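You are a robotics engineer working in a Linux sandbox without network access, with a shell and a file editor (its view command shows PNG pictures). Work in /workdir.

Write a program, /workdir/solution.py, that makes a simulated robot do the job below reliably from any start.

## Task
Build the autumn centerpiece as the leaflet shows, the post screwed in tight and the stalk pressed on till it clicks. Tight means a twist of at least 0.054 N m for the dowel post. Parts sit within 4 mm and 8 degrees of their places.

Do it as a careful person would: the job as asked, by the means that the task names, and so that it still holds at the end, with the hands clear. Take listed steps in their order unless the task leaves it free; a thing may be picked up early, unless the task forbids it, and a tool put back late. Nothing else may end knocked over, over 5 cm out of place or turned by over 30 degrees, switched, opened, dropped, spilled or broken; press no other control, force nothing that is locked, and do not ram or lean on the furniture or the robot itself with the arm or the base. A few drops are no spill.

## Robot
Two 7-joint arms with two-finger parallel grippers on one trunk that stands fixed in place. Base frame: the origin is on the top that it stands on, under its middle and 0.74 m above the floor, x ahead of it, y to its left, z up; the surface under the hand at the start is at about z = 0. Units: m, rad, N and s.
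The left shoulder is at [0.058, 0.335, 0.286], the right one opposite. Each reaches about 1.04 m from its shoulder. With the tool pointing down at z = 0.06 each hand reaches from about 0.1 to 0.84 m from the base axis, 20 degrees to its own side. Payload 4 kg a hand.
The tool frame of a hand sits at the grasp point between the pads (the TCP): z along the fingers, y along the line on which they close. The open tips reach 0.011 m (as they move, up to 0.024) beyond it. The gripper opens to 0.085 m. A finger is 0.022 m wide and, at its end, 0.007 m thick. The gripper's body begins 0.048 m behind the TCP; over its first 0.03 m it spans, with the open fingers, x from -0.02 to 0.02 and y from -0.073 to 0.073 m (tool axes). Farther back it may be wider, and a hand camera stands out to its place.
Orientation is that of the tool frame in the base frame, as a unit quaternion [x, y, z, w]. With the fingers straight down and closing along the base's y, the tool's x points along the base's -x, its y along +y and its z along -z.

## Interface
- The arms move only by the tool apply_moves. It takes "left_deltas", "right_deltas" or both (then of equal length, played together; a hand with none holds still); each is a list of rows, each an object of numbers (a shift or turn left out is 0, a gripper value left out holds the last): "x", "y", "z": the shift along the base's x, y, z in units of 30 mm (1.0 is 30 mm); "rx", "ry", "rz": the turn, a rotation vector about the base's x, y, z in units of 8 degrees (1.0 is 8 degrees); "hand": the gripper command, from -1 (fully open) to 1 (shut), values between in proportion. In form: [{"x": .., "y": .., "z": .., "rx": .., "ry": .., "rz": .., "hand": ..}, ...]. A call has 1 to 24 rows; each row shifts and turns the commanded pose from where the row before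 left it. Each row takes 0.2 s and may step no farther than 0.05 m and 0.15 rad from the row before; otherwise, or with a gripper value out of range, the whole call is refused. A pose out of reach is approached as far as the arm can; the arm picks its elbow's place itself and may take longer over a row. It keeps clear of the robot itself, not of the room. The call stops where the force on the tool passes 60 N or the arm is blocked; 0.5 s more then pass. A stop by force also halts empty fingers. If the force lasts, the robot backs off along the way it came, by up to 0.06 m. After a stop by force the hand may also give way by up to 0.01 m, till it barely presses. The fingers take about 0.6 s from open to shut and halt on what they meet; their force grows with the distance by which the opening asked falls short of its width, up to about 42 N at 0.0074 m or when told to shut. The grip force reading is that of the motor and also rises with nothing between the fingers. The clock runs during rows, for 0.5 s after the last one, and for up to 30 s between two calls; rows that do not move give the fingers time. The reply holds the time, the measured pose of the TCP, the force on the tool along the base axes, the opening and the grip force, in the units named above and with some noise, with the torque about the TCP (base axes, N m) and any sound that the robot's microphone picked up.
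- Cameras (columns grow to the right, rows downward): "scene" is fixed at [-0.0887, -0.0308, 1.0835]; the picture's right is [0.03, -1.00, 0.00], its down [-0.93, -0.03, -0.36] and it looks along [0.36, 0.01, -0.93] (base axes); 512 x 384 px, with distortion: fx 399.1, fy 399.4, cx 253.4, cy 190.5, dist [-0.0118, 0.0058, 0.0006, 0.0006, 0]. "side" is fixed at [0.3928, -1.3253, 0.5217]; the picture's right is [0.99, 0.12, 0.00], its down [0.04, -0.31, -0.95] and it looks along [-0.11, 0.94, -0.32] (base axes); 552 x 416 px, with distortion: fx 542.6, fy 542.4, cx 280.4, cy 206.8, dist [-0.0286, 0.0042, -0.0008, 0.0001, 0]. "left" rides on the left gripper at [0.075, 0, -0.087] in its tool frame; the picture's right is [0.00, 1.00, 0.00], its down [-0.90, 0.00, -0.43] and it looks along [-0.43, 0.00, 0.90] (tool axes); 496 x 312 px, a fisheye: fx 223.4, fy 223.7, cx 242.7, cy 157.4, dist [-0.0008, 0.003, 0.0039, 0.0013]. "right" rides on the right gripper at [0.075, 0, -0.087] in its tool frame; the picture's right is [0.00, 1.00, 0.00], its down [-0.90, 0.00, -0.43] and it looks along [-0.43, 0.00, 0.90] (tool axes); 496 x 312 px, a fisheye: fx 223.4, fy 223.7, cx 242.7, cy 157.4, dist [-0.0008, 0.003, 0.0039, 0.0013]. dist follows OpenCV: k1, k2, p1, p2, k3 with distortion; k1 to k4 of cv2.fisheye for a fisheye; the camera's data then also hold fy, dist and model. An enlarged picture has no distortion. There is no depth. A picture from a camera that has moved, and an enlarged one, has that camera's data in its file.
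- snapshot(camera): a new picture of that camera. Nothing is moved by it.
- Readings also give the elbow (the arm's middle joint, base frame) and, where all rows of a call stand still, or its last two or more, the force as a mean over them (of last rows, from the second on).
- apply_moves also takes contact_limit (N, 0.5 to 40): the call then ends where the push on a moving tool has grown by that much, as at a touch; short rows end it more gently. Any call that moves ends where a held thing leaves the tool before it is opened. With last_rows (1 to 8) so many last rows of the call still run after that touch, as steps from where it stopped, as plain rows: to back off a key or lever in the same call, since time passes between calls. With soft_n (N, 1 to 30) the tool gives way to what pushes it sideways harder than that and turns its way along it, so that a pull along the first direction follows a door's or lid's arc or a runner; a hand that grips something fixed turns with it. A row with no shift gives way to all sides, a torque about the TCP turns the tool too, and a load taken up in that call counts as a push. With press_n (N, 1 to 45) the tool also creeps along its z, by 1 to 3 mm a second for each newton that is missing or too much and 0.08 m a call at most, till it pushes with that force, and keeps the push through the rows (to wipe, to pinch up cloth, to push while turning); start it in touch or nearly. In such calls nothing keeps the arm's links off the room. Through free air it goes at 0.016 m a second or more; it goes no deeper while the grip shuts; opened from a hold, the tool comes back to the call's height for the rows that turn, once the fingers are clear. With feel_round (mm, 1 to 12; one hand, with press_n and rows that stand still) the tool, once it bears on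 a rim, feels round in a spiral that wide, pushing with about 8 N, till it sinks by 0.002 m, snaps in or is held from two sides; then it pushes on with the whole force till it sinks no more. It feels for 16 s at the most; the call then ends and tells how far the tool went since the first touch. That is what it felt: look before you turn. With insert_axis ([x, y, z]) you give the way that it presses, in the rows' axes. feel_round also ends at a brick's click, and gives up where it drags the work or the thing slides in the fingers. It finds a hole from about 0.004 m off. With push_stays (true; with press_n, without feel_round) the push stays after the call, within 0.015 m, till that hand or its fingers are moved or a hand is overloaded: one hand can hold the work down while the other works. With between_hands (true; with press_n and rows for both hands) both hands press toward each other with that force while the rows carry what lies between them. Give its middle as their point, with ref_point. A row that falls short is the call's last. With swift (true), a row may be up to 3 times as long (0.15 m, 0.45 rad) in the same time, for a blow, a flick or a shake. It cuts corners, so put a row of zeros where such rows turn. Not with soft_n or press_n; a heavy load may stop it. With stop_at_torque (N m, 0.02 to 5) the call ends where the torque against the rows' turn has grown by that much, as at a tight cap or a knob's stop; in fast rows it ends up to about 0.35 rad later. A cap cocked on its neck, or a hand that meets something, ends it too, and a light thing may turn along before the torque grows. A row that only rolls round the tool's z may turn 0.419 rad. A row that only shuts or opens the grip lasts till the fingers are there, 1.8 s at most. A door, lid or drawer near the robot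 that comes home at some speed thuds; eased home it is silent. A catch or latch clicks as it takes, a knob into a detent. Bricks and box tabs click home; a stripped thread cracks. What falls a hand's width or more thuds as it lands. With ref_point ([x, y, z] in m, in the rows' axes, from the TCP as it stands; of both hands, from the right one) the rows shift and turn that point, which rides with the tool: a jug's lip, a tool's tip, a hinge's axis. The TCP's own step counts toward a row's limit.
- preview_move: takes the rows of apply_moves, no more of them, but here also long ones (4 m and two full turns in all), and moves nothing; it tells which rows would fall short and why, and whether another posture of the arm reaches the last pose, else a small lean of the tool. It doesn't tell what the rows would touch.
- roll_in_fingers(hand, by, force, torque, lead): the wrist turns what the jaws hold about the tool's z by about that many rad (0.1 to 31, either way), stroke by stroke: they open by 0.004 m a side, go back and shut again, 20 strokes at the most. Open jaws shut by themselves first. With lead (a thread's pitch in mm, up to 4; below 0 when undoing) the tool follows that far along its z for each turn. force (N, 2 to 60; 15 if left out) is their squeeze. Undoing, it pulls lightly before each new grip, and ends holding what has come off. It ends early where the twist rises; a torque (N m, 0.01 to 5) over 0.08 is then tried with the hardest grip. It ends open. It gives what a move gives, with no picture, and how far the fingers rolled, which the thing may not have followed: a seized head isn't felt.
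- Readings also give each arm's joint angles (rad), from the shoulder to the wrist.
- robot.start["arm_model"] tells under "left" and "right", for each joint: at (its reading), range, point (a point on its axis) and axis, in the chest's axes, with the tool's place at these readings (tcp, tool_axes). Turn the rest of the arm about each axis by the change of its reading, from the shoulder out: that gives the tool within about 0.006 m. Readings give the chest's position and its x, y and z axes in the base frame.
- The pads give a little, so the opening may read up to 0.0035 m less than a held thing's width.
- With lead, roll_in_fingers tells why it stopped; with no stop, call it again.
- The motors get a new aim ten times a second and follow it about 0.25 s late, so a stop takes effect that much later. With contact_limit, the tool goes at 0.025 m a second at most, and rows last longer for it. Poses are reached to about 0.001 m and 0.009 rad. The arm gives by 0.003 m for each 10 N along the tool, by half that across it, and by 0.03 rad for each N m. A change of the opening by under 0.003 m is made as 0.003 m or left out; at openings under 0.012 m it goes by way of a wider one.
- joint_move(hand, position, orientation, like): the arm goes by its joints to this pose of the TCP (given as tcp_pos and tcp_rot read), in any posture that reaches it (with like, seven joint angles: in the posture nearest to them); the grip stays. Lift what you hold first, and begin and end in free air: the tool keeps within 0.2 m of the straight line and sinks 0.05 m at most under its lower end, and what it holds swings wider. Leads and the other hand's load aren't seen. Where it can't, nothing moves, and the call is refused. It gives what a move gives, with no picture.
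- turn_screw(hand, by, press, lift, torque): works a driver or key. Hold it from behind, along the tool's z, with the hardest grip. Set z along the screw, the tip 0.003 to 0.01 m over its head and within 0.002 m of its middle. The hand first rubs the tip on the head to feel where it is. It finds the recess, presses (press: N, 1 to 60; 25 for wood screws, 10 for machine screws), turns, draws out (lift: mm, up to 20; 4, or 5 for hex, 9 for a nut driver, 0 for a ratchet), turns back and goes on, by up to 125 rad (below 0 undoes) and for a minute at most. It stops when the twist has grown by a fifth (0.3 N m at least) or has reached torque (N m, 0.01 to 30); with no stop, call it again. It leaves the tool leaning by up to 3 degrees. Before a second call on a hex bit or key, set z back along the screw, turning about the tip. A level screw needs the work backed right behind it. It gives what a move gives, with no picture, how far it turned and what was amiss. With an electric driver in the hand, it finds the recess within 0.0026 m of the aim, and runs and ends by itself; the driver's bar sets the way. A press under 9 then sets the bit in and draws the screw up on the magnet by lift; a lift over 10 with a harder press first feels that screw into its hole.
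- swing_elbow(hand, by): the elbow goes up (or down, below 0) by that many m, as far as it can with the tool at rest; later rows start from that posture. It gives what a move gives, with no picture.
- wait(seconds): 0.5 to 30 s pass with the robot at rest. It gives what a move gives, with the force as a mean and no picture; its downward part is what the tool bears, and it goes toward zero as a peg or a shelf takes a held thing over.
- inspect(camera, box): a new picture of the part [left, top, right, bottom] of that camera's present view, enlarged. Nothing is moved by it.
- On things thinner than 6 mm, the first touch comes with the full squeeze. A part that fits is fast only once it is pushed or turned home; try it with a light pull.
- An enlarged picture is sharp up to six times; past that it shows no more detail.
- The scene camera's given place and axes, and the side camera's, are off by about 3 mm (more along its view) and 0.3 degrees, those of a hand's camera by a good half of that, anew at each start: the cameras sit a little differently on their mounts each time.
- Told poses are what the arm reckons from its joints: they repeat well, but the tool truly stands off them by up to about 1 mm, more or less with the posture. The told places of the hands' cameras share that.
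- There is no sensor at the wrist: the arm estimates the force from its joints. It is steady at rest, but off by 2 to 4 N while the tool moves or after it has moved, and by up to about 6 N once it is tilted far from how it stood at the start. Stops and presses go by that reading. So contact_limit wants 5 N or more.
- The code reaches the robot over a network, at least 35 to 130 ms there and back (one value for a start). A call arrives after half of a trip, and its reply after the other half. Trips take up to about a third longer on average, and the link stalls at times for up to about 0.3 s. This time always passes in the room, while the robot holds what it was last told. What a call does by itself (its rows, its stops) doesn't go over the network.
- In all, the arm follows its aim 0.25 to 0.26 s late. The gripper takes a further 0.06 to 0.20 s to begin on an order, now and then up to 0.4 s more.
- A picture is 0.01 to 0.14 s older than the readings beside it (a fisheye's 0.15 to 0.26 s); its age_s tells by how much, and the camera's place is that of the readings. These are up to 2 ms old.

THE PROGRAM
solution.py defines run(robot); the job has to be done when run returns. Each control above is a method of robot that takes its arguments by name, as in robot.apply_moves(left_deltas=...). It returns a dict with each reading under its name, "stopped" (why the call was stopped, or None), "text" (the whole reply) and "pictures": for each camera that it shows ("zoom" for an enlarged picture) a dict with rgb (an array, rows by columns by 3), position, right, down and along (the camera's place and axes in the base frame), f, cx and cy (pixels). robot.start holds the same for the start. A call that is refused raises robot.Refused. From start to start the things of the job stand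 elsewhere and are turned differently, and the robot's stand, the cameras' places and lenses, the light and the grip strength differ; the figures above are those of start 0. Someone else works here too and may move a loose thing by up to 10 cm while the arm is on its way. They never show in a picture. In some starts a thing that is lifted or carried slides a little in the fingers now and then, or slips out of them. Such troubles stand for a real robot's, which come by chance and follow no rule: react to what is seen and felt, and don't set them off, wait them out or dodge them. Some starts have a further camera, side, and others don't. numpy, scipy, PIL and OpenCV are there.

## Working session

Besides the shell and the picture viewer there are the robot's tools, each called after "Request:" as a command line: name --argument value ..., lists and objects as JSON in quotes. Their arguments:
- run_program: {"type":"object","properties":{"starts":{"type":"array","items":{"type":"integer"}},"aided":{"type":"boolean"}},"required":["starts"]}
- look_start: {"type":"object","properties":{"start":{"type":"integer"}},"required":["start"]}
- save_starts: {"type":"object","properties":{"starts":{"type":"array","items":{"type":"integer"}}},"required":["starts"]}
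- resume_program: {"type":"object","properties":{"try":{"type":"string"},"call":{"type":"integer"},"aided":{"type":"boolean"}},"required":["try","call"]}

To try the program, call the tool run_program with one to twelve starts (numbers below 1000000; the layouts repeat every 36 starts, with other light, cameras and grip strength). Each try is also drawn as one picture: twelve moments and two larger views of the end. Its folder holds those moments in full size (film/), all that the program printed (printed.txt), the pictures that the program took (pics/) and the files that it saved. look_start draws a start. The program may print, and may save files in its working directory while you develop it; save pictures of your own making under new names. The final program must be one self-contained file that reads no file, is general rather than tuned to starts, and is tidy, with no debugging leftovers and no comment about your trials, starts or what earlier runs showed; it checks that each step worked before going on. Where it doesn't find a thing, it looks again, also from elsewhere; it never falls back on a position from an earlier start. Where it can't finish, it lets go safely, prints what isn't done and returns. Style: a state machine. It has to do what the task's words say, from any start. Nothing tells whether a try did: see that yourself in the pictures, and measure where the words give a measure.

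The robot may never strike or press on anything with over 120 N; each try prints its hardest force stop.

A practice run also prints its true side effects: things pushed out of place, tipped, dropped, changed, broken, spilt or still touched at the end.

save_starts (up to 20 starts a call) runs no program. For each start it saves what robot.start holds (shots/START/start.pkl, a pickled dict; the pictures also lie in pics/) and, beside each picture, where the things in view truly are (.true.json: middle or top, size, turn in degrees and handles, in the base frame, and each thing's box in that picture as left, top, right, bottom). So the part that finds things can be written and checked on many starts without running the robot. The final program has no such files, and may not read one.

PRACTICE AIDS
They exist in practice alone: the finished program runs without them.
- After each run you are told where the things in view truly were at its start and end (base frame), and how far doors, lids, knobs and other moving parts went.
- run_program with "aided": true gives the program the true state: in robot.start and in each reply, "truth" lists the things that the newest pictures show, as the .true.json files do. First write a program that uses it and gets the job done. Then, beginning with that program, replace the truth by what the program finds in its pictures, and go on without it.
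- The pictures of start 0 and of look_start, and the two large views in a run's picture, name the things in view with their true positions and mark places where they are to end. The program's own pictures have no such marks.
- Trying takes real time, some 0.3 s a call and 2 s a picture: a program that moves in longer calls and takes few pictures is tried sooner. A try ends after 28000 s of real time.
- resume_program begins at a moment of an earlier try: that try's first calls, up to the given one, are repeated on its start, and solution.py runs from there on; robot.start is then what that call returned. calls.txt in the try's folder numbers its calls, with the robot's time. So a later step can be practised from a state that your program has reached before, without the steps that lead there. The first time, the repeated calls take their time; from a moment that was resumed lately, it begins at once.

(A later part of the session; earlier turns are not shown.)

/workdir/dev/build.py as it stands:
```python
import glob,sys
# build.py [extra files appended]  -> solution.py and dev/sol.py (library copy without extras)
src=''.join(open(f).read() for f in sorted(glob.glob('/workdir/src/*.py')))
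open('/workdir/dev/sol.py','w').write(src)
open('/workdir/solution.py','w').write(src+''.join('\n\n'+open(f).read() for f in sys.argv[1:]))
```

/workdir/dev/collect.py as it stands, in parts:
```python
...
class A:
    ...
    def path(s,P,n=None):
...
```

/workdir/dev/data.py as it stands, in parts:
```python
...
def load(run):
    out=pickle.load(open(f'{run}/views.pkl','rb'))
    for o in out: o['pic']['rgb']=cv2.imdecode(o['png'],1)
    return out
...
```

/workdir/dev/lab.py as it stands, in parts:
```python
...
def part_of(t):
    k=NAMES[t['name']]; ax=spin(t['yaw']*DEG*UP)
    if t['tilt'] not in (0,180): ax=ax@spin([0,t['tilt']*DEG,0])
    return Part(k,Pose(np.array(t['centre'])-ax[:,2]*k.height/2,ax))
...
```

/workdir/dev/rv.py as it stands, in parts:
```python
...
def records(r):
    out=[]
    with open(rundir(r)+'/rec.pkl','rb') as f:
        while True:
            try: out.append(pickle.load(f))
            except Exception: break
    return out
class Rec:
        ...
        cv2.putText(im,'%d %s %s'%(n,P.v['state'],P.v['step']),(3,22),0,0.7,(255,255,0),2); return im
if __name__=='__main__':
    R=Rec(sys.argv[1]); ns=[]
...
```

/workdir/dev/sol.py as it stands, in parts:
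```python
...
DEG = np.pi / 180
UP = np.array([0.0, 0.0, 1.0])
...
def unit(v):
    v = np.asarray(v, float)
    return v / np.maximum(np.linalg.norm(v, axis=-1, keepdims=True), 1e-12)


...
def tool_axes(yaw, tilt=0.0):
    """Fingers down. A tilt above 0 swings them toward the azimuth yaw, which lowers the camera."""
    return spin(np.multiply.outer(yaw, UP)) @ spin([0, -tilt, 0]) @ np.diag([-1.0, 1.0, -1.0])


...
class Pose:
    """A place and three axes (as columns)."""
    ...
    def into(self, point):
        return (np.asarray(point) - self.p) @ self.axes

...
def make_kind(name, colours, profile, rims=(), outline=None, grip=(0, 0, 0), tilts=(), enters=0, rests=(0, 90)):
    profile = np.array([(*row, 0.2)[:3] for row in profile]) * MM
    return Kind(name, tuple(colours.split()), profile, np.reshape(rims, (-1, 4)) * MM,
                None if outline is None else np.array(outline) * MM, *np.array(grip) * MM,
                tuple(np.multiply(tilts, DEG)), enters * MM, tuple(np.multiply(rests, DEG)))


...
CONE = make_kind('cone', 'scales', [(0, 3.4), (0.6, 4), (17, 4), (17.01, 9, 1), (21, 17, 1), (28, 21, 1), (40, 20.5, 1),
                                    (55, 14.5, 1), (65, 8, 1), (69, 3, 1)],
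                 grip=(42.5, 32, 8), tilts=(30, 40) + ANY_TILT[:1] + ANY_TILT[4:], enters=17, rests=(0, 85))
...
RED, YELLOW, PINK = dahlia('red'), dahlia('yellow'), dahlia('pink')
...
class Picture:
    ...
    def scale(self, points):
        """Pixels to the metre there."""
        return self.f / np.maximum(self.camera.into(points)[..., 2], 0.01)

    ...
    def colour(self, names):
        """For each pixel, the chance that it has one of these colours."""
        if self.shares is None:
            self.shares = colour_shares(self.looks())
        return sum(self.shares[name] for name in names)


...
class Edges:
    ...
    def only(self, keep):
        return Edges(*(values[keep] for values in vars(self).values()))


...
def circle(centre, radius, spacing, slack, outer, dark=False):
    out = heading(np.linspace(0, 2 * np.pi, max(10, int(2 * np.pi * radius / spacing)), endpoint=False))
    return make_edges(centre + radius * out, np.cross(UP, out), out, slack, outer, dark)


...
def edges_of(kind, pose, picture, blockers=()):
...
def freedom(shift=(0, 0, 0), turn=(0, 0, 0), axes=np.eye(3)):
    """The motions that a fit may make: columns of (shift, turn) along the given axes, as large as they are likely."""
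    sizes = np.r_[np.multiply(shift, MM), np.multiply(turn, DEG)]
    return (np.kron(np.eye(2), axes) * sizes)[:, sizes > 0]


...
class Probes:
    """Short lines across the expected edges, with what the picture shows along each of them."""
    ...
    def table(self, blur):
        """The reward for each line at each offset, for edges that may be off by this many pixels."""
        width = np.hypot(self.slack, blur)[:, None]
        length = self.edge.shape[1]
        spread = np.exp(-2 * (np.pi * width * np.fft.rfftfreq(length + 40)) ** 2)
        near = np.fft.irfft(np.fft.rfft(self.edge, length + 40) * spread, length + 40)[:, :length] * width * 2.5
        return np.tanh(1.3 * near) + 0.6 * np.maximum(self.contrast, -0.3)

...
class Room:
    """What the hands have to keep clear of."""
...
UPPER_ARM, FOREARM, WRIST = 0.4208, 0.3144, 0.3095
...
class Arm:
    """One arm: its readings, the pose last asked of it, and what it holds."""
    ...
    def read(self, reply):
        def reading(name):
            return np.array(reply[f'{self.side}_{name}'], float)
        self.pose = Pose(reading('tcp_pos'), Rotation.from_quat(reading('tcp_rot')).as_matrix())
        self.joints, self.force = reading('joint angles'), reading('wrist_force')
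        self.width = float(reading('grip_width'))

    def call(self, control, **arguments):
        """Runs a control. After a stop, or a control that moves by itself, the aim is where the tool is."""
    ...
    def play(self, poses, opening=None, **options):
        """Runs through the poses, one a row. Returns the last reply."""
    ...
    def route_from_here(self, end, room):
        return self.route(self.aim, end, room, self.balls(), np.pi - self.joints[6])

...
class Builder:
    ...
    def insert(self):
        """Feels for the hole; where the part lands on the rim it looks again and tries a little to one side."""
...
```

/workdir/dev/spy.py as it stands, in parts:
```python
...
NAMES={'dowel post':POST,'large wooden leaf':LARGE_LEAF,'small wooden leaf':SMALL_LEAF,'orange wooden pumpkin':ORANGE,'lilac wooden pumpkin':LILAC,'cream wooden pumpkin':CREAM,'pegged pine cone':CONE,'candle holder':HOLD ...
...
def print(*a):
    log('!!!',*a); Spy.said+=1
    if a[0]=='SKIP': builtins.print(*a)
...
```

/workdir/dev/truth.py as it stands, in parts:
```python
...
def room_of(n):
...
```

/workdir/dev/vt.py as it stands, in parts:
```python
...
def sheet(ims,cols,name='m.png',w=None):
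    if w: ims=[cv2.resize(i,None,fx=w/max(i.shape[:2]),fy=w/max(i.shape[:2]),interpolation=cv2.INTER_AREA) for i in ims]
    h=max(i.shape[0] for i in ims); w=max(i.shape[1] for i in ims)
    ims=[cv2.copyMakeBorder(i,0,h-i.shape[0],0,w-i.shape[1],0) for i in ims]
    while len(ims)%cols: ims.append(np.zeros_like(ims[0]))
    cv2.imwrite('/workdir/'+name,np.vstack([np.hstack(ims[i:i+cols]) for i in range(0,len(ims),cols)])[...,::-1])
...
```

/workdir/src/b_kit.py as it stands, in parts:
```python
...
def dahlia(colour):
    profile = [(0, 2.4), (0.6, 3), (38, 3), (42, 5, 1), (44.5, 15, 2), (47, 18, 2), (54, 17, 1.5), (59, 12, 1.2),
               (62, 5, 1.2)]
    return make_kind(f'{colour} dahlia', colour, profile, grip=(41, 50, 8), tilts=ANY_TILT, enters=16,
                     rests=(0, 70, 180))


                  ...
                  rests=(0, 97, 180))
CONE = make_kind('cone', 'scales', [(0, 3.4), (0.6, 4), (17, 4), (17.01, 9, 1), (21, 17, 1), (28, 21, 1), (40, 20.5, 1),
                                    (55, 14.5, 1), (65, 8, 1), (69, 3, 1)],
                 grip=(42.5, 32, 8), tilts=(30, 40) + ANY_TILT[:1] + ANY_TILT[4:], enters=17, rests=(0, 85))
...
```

View /workdir/m.png

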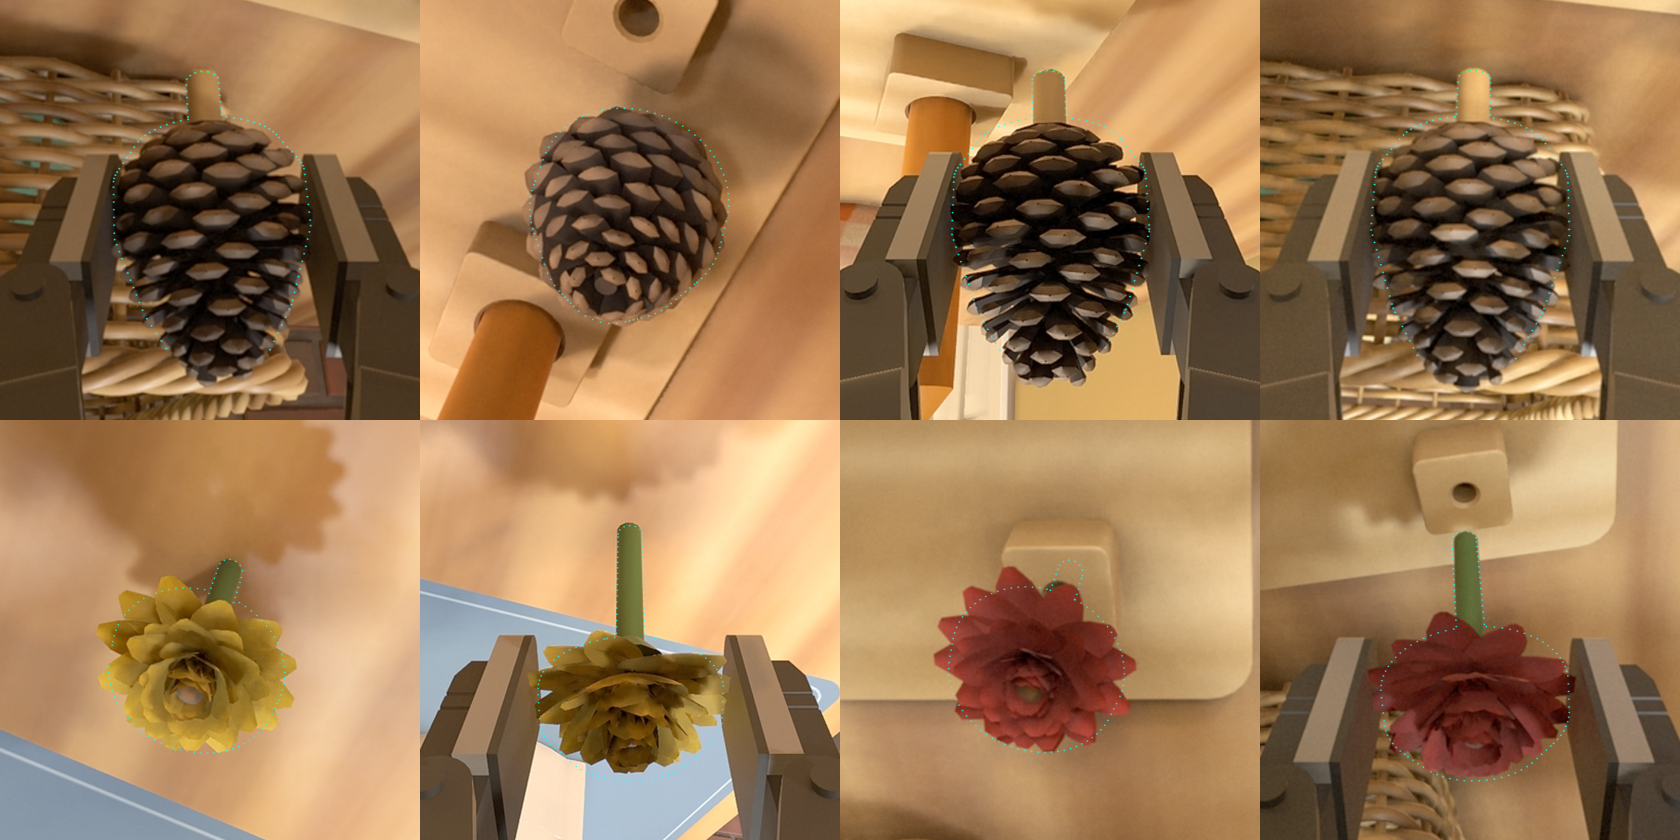

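```bash
cd /workdir && cat > dev/prof.py <<'E'
import sys; sys.path.insert(0,'dev')
from rv import *
np.set_printoptions(precision=1,suppress=True,linewidth=200)
def cases(kinds,run='018',states=('locate','grasp','carry','check'),limit=70):
    out=[]
    for d in sorted(glob.glob(f'runs/{run}_start*')):
        if not os.path.exists(d+'/rec.pkl'): continue
        R=Rec(d)
        for n,v in R.pics.items():
            if v['state'] not in states or not v['truth']: continue
            for t in v['truth']:
                k=NAMES.get(t['name'])
                if k in kinds and v['step'].startswith(k.name) and t['tilt']<=1 and np.linalg.norm(np.subtract(t['centre'],v['focus']))<0.025:
                    t=dict(t); t['tilt']=0; out.append((d,n,k,part_of(t).pose))
    rng=np.random.default_rng(0); out=[out[i] for i in sorted(rng.permutation(len(out))[:limit])]
    res=[]; cur=None
    for d,n,k,pose in out:
        if d!=cur: R=Rec(d); cur=d
        P=R[n]; c=P.colour(k.colours); 
        if P.scale(pose.p)<2000: continue
        P.shares={nm:(c if i==0 else 0) for i,nm in enumerate(k.colours)}; P.v=None; P.rgb=P.raw=None; res.append((P,k,pose)); R.cache.clear()
    return res
def offsets(C,prof):
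    acc={}; mm=np.arange(-5,5.01,0.25)
    for P,k,pose in C:
        kk=replace(k,profile=prof); e=edges_of(kk,pose,P); e=e.only(e.outer)
        pr=Probes(P,e,k.colours,pose.p,freedom((2,2,2)),np.eye(4)); T=pr.table(0.0); z=pose.into(e.points)[:,2]*1000
        for i in range(pr.count):
            j=np.abs(prof[:,0]*1000-z[i]).argmin()
            acc.setdefault(j,[]).append(np.interp(mm*1e-3*pr.scale[i],np.arange(-pr.half,pr.half+1),T[i]))
    for j in sorted(acc):
        m=np.mean(acc[j],0); print(prof[j]*1000,'n',len(acc[j]),'best off %.2f peak %.2f at0 %.2f'%(mm[ndimage.gaussian_filter1d(m,2).argmax()],m.max(),m[20]))
if __name__=='__main__':
    C=cases([CONE]); print(len(C))
    for prof in ([(0, 3.4), (0.6, 4), (17, 4), (17.01, 7, 1), (20, 12, 1), (24, 17, 1), (31, 20.5, 1), (41, 20.5, 1), (48,18.3,1),(55, 15.5, 1), (65, 9.5, 1), (70, 4, 1)],):
        offsets(C,make_kind('x','',prof).profile)
    C=cases([RED,YELLOW,PINK]); print(len(C))
    offsets(C,RED.profile)
E
python3 dev/prof.py
```

```text
57Traceback (most recent call last):
  File "/workdir/dev/prof.py", line 36, in <module>
    offsets(C,make_kind('x','',prof).profile)
    ~~~~~~~^^^^^^^^^^^^^^^^^^^^^^^^^^^^^^^^^^
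  File "/workdir/dev/prof.py", line 27, in offsets
    pr=Probes(P,e,k.colours,pose.p,freedom((2,2,2)),np.eye(4)); T=pr.table(0.0); z=pose.into(e.points)[:,2]*1000
                                                                  ~~~~~~~~^^^^^
  File "/workdir/dev/sol.py", line 543, in table
    length = self.edge.shape[1]
             ^^^^^^^^^
AttributeError: 'Probes' object has no attribute 'edge'
```

```bash
cd /workdir && sed -i 's/        pr=Probes(P,e,k.colours/        if len(e.points)<8: continue\n        pr=Probes(P,e,k.colours/' dev/prof.py && python3 dev/prof.py
```

```text
57
[0.  3.4 0.2] n 23 best off 0.00 peak 0.42 at0 0.42
[0.6 4.  0.2] n 224 best off -0.25 peak 0.32 at0 0.31
[17.   4.   0.2] n 27 best off -0.25 peak 0.41 at0 0.40
[20. 12.  1.] n 6 best off -3.25 peak 1.03 at0 0.52
[24. 17.  1.] n 328 best off 0.00 peak 1.09 at0 1.09
[31.  20.5  1. ] n 1392 best off -0.25 peak 1.12 at0 1.12
[41.  20.5  1. ] n 847 best off -0.25 peak 1.15 at0 1.15
[48.  18.3  1. ] n 351 best off -0.25 peak 1.17 at0 1.17
[55.  15.5  1. ] n 631 best off -0.75 peak 1.26 at0 1.21
[65.   9.5  1. ] n 559 best off -1.50 peak 1.24 at0 1.00
[70.  4.  1.] n 109 best off -2.00 peak 1.25 at0 0.86
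54
[0.  2.4 0.2] n 14 best off -0.25 peak 0.38 at0 0.36
[0.6 3.  0.2] n 931 best off 0.00 peak 0.36 at0 0.36
[38.   3.   0.2] n 263 best off -0.25 peak 0.49 at0 0.47
[44.5 15.   2. ] n 59 best off -0.75 peak 1.24 at0 1.21
[47. 18.  2.] n 1729 best off 0.00 peak 1.12 at0 1.12
[54.  17.   1.5] n 1492 best off -1.25 peak 1.13 at0 1.04
[59.  12.   1.2] n 439 best off -1.75 peak 1.24 at0 0.89
[62.   5.   1.2] n 88 best off -1.75 peak 1.30 at0 0.89
```

```bash
cd /workdir && python3 - <<'E'
import re
p='src/b_kit.py'; s=open(p).read()
s=s.replace("""(42, 5, 1), (44.5, 15, 2), (47, 18, 2), (54, 17, 1.5), (59, 12, 1.2),
               (62, 5, 1.2)]""","""(42, 5, 1), (44.5, 14.5, 2), (47, 18, 2), (53.5, 15.8, 1.5),
               (57.7, 10.8, 1.2), (60.3, 4.5, 1.2), (62, 0.5, 1.2)]""")
s=s.replace("""[(0, 3.4), (0.6, 4), (17, 4), (17.01, 9, 1), (21, 17, 1), (28, 21, 1), (40, 20.5, 1),
                                    (55, 14.5, 1), (65, 8, 1), (69, 3, 1)],""","""[(0, 3.4), (0.6, 4), (17, 4), (17.01, 6, 1), (20, 11, 1), (24, 17, 1),
                                    (31, 20.3, 1), (41, 20.3, 1), (48, 18, 1), (55, 14.7, 1), (64, 8.3, 1),
                                    (68, 3.5, 1), (69, 1, 1)],""")
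open(p,'w').write(s)
E
cat > dev/exp5.py <<'E'
np.set_printoptions(precision=3,suppress=True,linewidth=200)
def run(robot):
    L,R=Arm(robot,'left'),Arm(robot,'right'); L.other,R.other=R,L
    room=Room()
    def top(a):
        f=a.pose.axis; reach=a.pose.p-WRIST*f-a.shoulder; d=np.linalg.norm(reach); ah=reach/d; up=unit(UP-ah*ah[2])
        c=(UPPER_ARM**2+d*d-FOREARM**2)/(2*UPPER_ARM*d); return a.shoulder+UPPER_ARM*(ah*c+up*np.sqrt(1-c*c))
    def say(tag,a,r):
        e=np.array(r[a.side+'_elbow']); print(tag,'t %.1f'%r['clock'],'off',e-top(a),'j',a.joints,'p',a.pose.p,r['stopped'] or '')
    a=R
    r=a.call('swing_elbow',hand=a.side,by=0.2); say('swing',a,r); print(r['text'])
    r=a.play([a.aim]*10); say('rest',a,r)
    for p,yaw,tilt in (([0.4,-0.3,0.27],-90,0),([0.4,-0.3,0.27],-200,0),([0.3,-0.1,0.2],-20,30),([0.45,-0.45,0.2],-90,-40),([0.3,-0.1,0.2],-150,30)):
        end=Pose(p,tool_axes(yaw*DEG,tilt*DEG)); poses=a.route_from_here(end,room); print('to',p,yaw,tilt,len(poses))
        for i in range(0,len(poses),8):
            r=a.play(poses[i:i+8]); say('  chunk',a,r)
        before=a.pose
        r=a.call('swing_elbow',hand=a.side,by=0.2); say('  swing',a,r); print('   tool moved',(a.pose.p-before.p)*1000)
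    like=[-0.3,0.3,0,1.5,0,1.3,0.0]
    q=Rotation.from_matrix(tool_axes(-90*DEG)).as_quat()
    r=a.call('joint_move',hand=a.side,position=[0.35,-0.45,0.27],orientation=list(map(float,q)),like=like); say('joint',a,r); print(r['text'])
E
python3 dev/build.py dev/exp5.py
```

```text
(no output)
```

Request:
run_program --starts '[0]'

```text
start 0: the program ran to its end; ended at 41 s after 22 calls; force stops 0; side effects: none; picture: runs/019_start0/film.png
truly, at the start (base frame, m): centerpiece plank middle [0.257, -0.006, 0.016], turned 28.0 degrees; large wooden leaf middle [0.345, 0.241, 0.021], turned -90.0 degrees; orange wooden pumpkin middle [0.107, 0.228, 0.021], turned 102.0 degrees; small wooden leaf middle [0.347, -0.271, 0.021], turned -90.0 degrees; lilac wooden pumpkin middle [0.107, -0.205, 0.018], turned -77.0 degrees; cream wooden pumpkin middle [0.505, 0.321, 0.017], turned -126.0 degrees; candle holder middle [0.252, 0.28, 0.025], turned -90.0 degrees; dinner candle middle [0.445, 0.352, 0.063], turned -90.0 degrees; pegged pine cone middle [0.39, 0.341, 0.044], turned 11.0 degrees; candle holder middle [0.33, -0.48, 0.017], turned -176.0 degrees; dinner candle middle [0.445, -0.38, 0.063], turned -90.0 degrees; pegged pine cone middle [0.472, -0.302, 0.044], turned 93.0 degrees; red silk dahlia middle [0.255, 0.352, 0.04], turned -90.0 degrees; yellow silk dahlia middle [0.237, -0.344, 0.04], turned 77.0 degrees; pink silk dahlia middle [0.098, -0.474, 0.031], turned 90.0 degrees; dowel post middle [0.445, 0.28, 0.078], turned -90.0 degrees
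truly, at the end (base frame, m): centerpiece plank middle [0.257, -0.006, 0.016], turned 28.0 degrees; large wooden leaf middle [0.345, 0.241, 0.021], turned -90.0 degrees; orange wooden pumpkin middle [0.107, 0.228, 0.021], turned 102.0 degrees; small wooden leaf middle [0.347, -0.271, 0.021], turned -90.0 degrees; lilac wooden pumpkin middle [0.107, -0.205, 0.018], turned -77.0 degrees; cream wooden pumpkin middle [0.505, 0.321, 0.017], turned -126.0 degrees; candle holder middle [0.252, 0.28, 0.025], turned -90.0 degrees; dinner candle middle [0.445, 0.352, 0.063], turned -90.0 degrees; pegged pine cone middle [0.39, 0.341, 0.044], turned 11.0 degrees; candle holder middle [0.33, -0.48, 0.017], turned -176.0 degrees; dinner candle middle [0.445, -0.38, 0.063], turned -90.0 degrees; pegged pine cone middle [0.472, -0.302, 0.044], turned 93.0 degrees; red silk dahlia middle [0.255, 0.352, 0.04], turned -90.0 degrees; yellow silk dahlia middle [0.237, -0.344, 0.04], turned 77.0 degrees; pink silk dahlia middle [0.098, -0.474, 0.031], turned 90.0 degrees; dowel post middle [0.445, 0.28, 0.078], turned -90.0 degrees
264 -0.236  1.773  0.105  1.272  0.195] p [ 0.384 -0.232  0.249] 
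  chunk t 17.8 off [ 0.037 -0.036 -0.003] j [ 0.384  0.344 -0.452  1.815  0.386  1.285  0.595] p [ 0.354 -0.167  0.226] 
  chunk t 20.0 off [ 0.063 -0.023 -0.005] j [ 0.62   0.302 -0.656  2.08   0.744  1.105  0.846] p [ 0.312 -0.112  0.205] 
  chunk t 21.1 off [ 0.065 -0.017 -0.005] j [ 0.665  0.278 -0.702  2.171  0.845  1.031  0.885] p [ 0.299 -0.099  0.199] 
  swing t 22.8 off [ 0.022 -0.006 -0.   ] j [ 1.044  0.215 -0.236  2.182  0.74   0.932  1.009] p [ 0.3 -0.1  0.2] 
   tool moved [ 0.8 -0.3  0.3]
to [0.45, -0.45, 0.2] -90 -40 18
  chunk t 25.0 off [ 0.002 -0.006 -0.   ] j [ 0.19   0.283 -0.035  1.904 -0.045  0.976  2.025] p [ 0.415 -0.235  0.2  ] 
  chunk t 27.2 off [ 0.008  0.014 -0.001] j [-0.517  0.59   0.131  1.609 -0.539  1.421  2.505] p [ 0.452 -0.425  0.2  ] 
  chunk t 28.2 off [ 0.01   0.014 -0.002] j [-0.606  0.637  0.134  1.574 -0.583  1.477  2.527] p [ 0.45 -0.45  0.2 ] 
  swing t 29.0 off [ 0.01   0.014 -0.002] j [-0.604  0.635  0.134  1.576 -0.583  1.477  2.527] p [ 0.45 -0.45  0.2 ] 
   tool moved [0.  0.4 0. ]
to [0.3, -0.1, 0.2] -150 30 17
  chunk t 31.4 off [-0.007  0.056 -0.004] j [ 0.717  0.264  0.668  1.986 -0.293  0.916  1.152] p [ 0.42  -0.244  0.2  ] 
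  chunk t 33.6 off [-0.059  0.086 -0.018] j [ 1.136  0.632  0.721  1.621 -0.344  1.578  0.208] p [ 0.3 -0.1  0.2] 
  chunk t 34.4 off [-0.06   0.086 -0.018] j [ 1.133  0.634  0.721  1.621 -0.344  1.578  0.213] p [ 0.3 -0.1  0.2] 
  swing t 35.9 off [-0.032  0.043 -0.003] j [ 0.937  0.574  0.394  1.614 -0.223  1.527  0.049] p [ 0.3 -0.1  0.2] 
   tool moved [-0.1  0.  -0.1]
joint t 41.2 off [-0.027 -0.1   -0.015] j [ 1.421 -0.29   1.581  1.953  0.305  1.199  1.614] p [ 0.35 -0.45  0.27] 
clock: 41.2
left_tcp_pos: [0.4982, 0.2169, 0.2746]
left_tcp_rot: [0.0, 1.0, 0.0, -0.001]
left_wrist_force: [-0.4, -0.4, -0.2]
left_wrist_torque: [0.08, -0.05, -0.05]
left_grip_width: 0.0853
left_gripper_force: 0.1
left_joint angles: [-0.325, 0.532, -0.934, 1.478, 0.431, 1.351, 2.503]
left_elbow: [0.256, 0.4038, 0.651]
right_tcp_pos: [0.3499, -0.4502, 0.2701]
right_tcp_rot: [0.709, 0.705, 0.003, 0.0]
right_wrist_force: [-1.0, 0.7, -0.6]
right_wrist_torque: [-0.14, -0.04, 0.1]
right_grip_width: 0.0853
right_gripper_force: 0.1
right_joint angles: [1.421, -0.29, 1.581, 1.953, 0.305, 1.199, 1.614]
right_elbow: [0.0548, -0.4439, 0.6908]
chest position: [0.0001, -0.0, 0.2856]
chest axes: [[1.0, 0.0, 0.0], [0.0, 1.0, 0.0], [0.0, 0.0, 1.0]]
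```

```bash
cd /workdir && grep -v '^left_\|^right_\|^chest' runs/019_start0/printed.txt | head -24 | cut -c1-170
```

```text
swing t 1.4 off [ 0.023 -0.041 -0.004] j [ 0.016  0.279 -0.541  1.513  0.145  1.389  2.574] p [ 0.43  -0.163  0.326] 
clock: 1.4
right hand out of reach, approached as far as the arm can: row 1
rest t 4.0 off [ 0.023 -0.041 -0.004] j [ 0.016  0.279 -0.541  1.513  0.145  1.389  2.574] p [ 0.43  -0.163  0.326] 
to [0.4, -0.3, 0.27] -90 0 12
  chunk t 6.2 off [ 0.004 -0.018 -0.001] j [-0.086  0.166 -0.304  1.759  0.051  1.225  1.765] p [ 0.413 -0.266  0.285] 
  chunk t 7.5 off [ 0.002 -0.012 -0.   ] j [-0.117  0.134 -0.223  1.843  0.03   1.169  1.454] p [ 0.4   -0.3    0.271] 
  swing t 8.4 off [ 0.001 -0.012 -0.   ] j [-0.115  0.136 -0.225  1.841  0.031  1.171  1.454] p [ 0.4  -0.3   0.27] 
   tool moved [ 0.2  0.2 -0.1]
to [0.4, -0.3, 0.27] -200 0 15
  chunk t 10.6 off [ 0.001 -0.007 -0.   ] j [-0.023  0.129 -0.119  1.847  0.014  1.168  0.374] p [ 0.4  -0.3   0.27] 
  chunk t 12.6 off [ 0.001 -0.004 -0.   ] j [ 0.047  0.129 -0.044  1.848  0.007  1.169 -0.445] p [ 0.4  -0.3   0.27] 
  swing t 13.4 off [ 0.001 -0.004 -0.   ] j [ 0.045  0.129 -0.044  1.848  0.007  1.169 -0.445] p [ 0.4  -0.3   0.27] 
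   tool moved [ 0.1 -0.1  0. ]
to [0.3, -0.1, 0.2] -20 30 27
  chunk t 15.6 off [ 0.009 -0.021 -0.001] j [ 0.148  0.264 -0.236  1.773  0.105  1.272  0.195] p [ 0.384 -0.232  0.249] 
  chunk t 17.8 off [ 0.037 -0.036 -0.003] j [ 0.384  0.344 -0.452  1.815  0.386  1.285  0.595] p [ 0.354 -0.167  0.226] 
  chunk t 20.0 off [ 0.063 -0.023 -0.005] j [ 0.62   0.302 -0.656  2.08   0.744  1.105  0.846] p [ 0.312 -0.112  0.205] 
  chunk t 21.1 off [ 0.065 -0.017 -0.005] j [ 0.665  0.278 -0.702  2.171  0.845  1.031  0.885] p [ 0.299 -0.099  0.199] 
  swing t 22.8 off [ 0.022 -0.006 -0.   ] j [ 1.044  0.215 -0.236  2.182  0.74   0.932  1.009] p [ 0.3 -0.1  0.2] 
   tool moved [ 0.8 -0.3  0.3]
to [0.45, -0.45, 0.2] -90 -40 18
  chunk t 25.0 off [ 0.002 -0.006 -0.   ] j [ 0.19   0.283 -0.035  1.904 -0.045  0.976  2.025] p [ 0.415 -0.235  0.2  ] 
  chunk t 27.2 off [ 0.008  0.014 -0.001] j [-0.517  0.59   0.131  1.609 -0.539  1.421  2.505] p [ 0.452 -0.425  0.2  ] 
```

```bash
cd /workdir && ls shots | tr '\n' ' '; python3 - <<'E'
import sys; sys.path.insert(0,'dev')
from vt import *
for n in range(24):
    try: r=room_of(n)
    except Exception as e: print(n,'-'); continue
    print(n,r.trays['left'].p[:2]*1000,'plank',r.plank.p[:2]*1000,'%.0f'%np.degrees(np.arctan2(r.plank.axes[1,0],r.plank.axes[0,0])),end=' | ' if n%2==0 else '\n')
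E
python3 - <<'E'
import cv2,numpy as np,glob
ims=[]
for n in (3,9):
    for c in ('scene','side'):
        f=glob.glob(f'/workdir/shots/{n}/pics/*{c}.png')
        if f: ims.append(cv2.resize(cv2.imread(f[0]),(640,480)))
while len(ims)<4: ims.append(np.zeros_like(ims[0]))
cv2.imwrite('/workdir/m.png',np.vstack([np.hstack(ims[:2]),np.hstack(ims[2:4])]))
E
```

```text
0 1 10 11 12 13 14 15 16 17 18 19 2 20 21 22 23 3 4 5 6 7 8 9 0 [349. 282.] plank [257.  -6.] 28 | 1 [349. 182.] plank [ 350. -132.] 67
2 [349. 332.] plank [282.  16.] -98 | 3 [349. 232.] plank [305. -94.] 4
4 [299. 282.] plank [226. -30.] -94 | 5 [349. 232.] plank [275. -75.] -90
6 [349. 282.] plank [309. -19.] 44 | 7 [349. 432.] plank [295. 125.] -154
8 [299. 232.] plank [300. -70.] -77 | 9 [349. 132.] plank [ 319. -185.] 95
10 [349. 232.] plank [243. -75.] 128 | 11 [349. 332.] plank [268.  -1.] -36
12 [299. 182.] plank [ 250. -111.] 160 | 13 [349. 332.] plank [301.  18.] 132
14 [349. 332.] plank [305.  91.] 173 | 15 [349. 232.] plank [263. -76.] -94
16 [349. 332.] plank [272.  39.] -90 | 17 [349. 232.] plank [242. -48.] 21
18 [349. 132.] plank [ 308. -213.] 145 | 19 [349. 232.] plank [292. -73.] 152
20 [349. 132.] plank [ 272. -187.] -88 | 21 [349. 132.] plank [ 292. -157.] 16
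22 [349. 132.] plank [ 319. -168.] -122 | 23 [299. 232.] plank [198. -86.] -86
```

View /workdir/m.png

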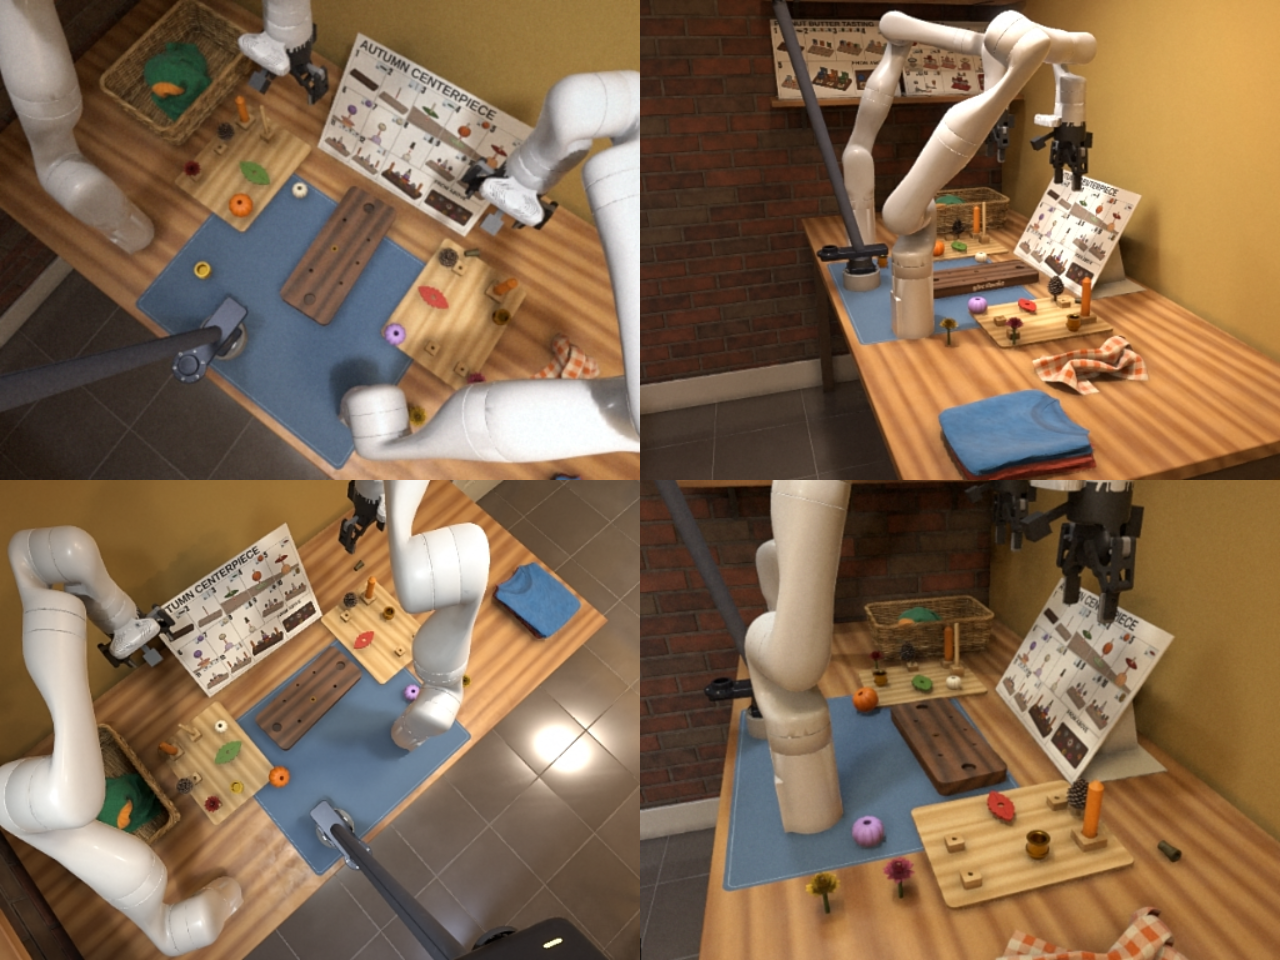

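```bash
cd /workdir && python3 - <<'E'
import sys; sys.path.insert(0,'dev')
from vt import *
def proj(p,X):
    A=np.array([p['right'],p['down'],p['along']]).T; L=(X-np.array(p['position']))@A
    d=np.array(p.get('dist',[0]*5),float); K=np.array([[p['f'],0,p['cx']],[0,p.get('fy',p['f']),p['cy']],[0,0,1.]])
    return cv2.projectPoints(L,np.zeros(3),np.zeros(3),K,d)[0][:,0]
ims=[]
for n,c in ((3,'side'),(9,'scene'),(18,'scene'),(20,'scene'),(21,'scene'),(22,'scene')):
    s=pickle.load(open(f'shots/{n}/start.pkl','rb')); p=s['pictures'].get(c); im=cv2.resize((255*(p['rgb']/255.)**0.6).astype('u1'),None,fx=1,fy=1); ty=room_of(n).trays['left'].p[1]
    for dy,z,col in ((0.31,0.42,(255,0,0)),(0.41,0.42,(0,255,0)),(0.51,0.42,(0,255,255)),(0.51,0.0,(255,0,255))):
        U=proj(p,np.c_[np.linspace(-0.1,0.7,17),np.full(17,ty+dy),np.full(17,z)])
        for u in U: cv2.circle(im,tuple(map(int,u)),2,col,-1)
    ims.append(im)
sheet(ims,3)
E
```

```text
(no output)
```

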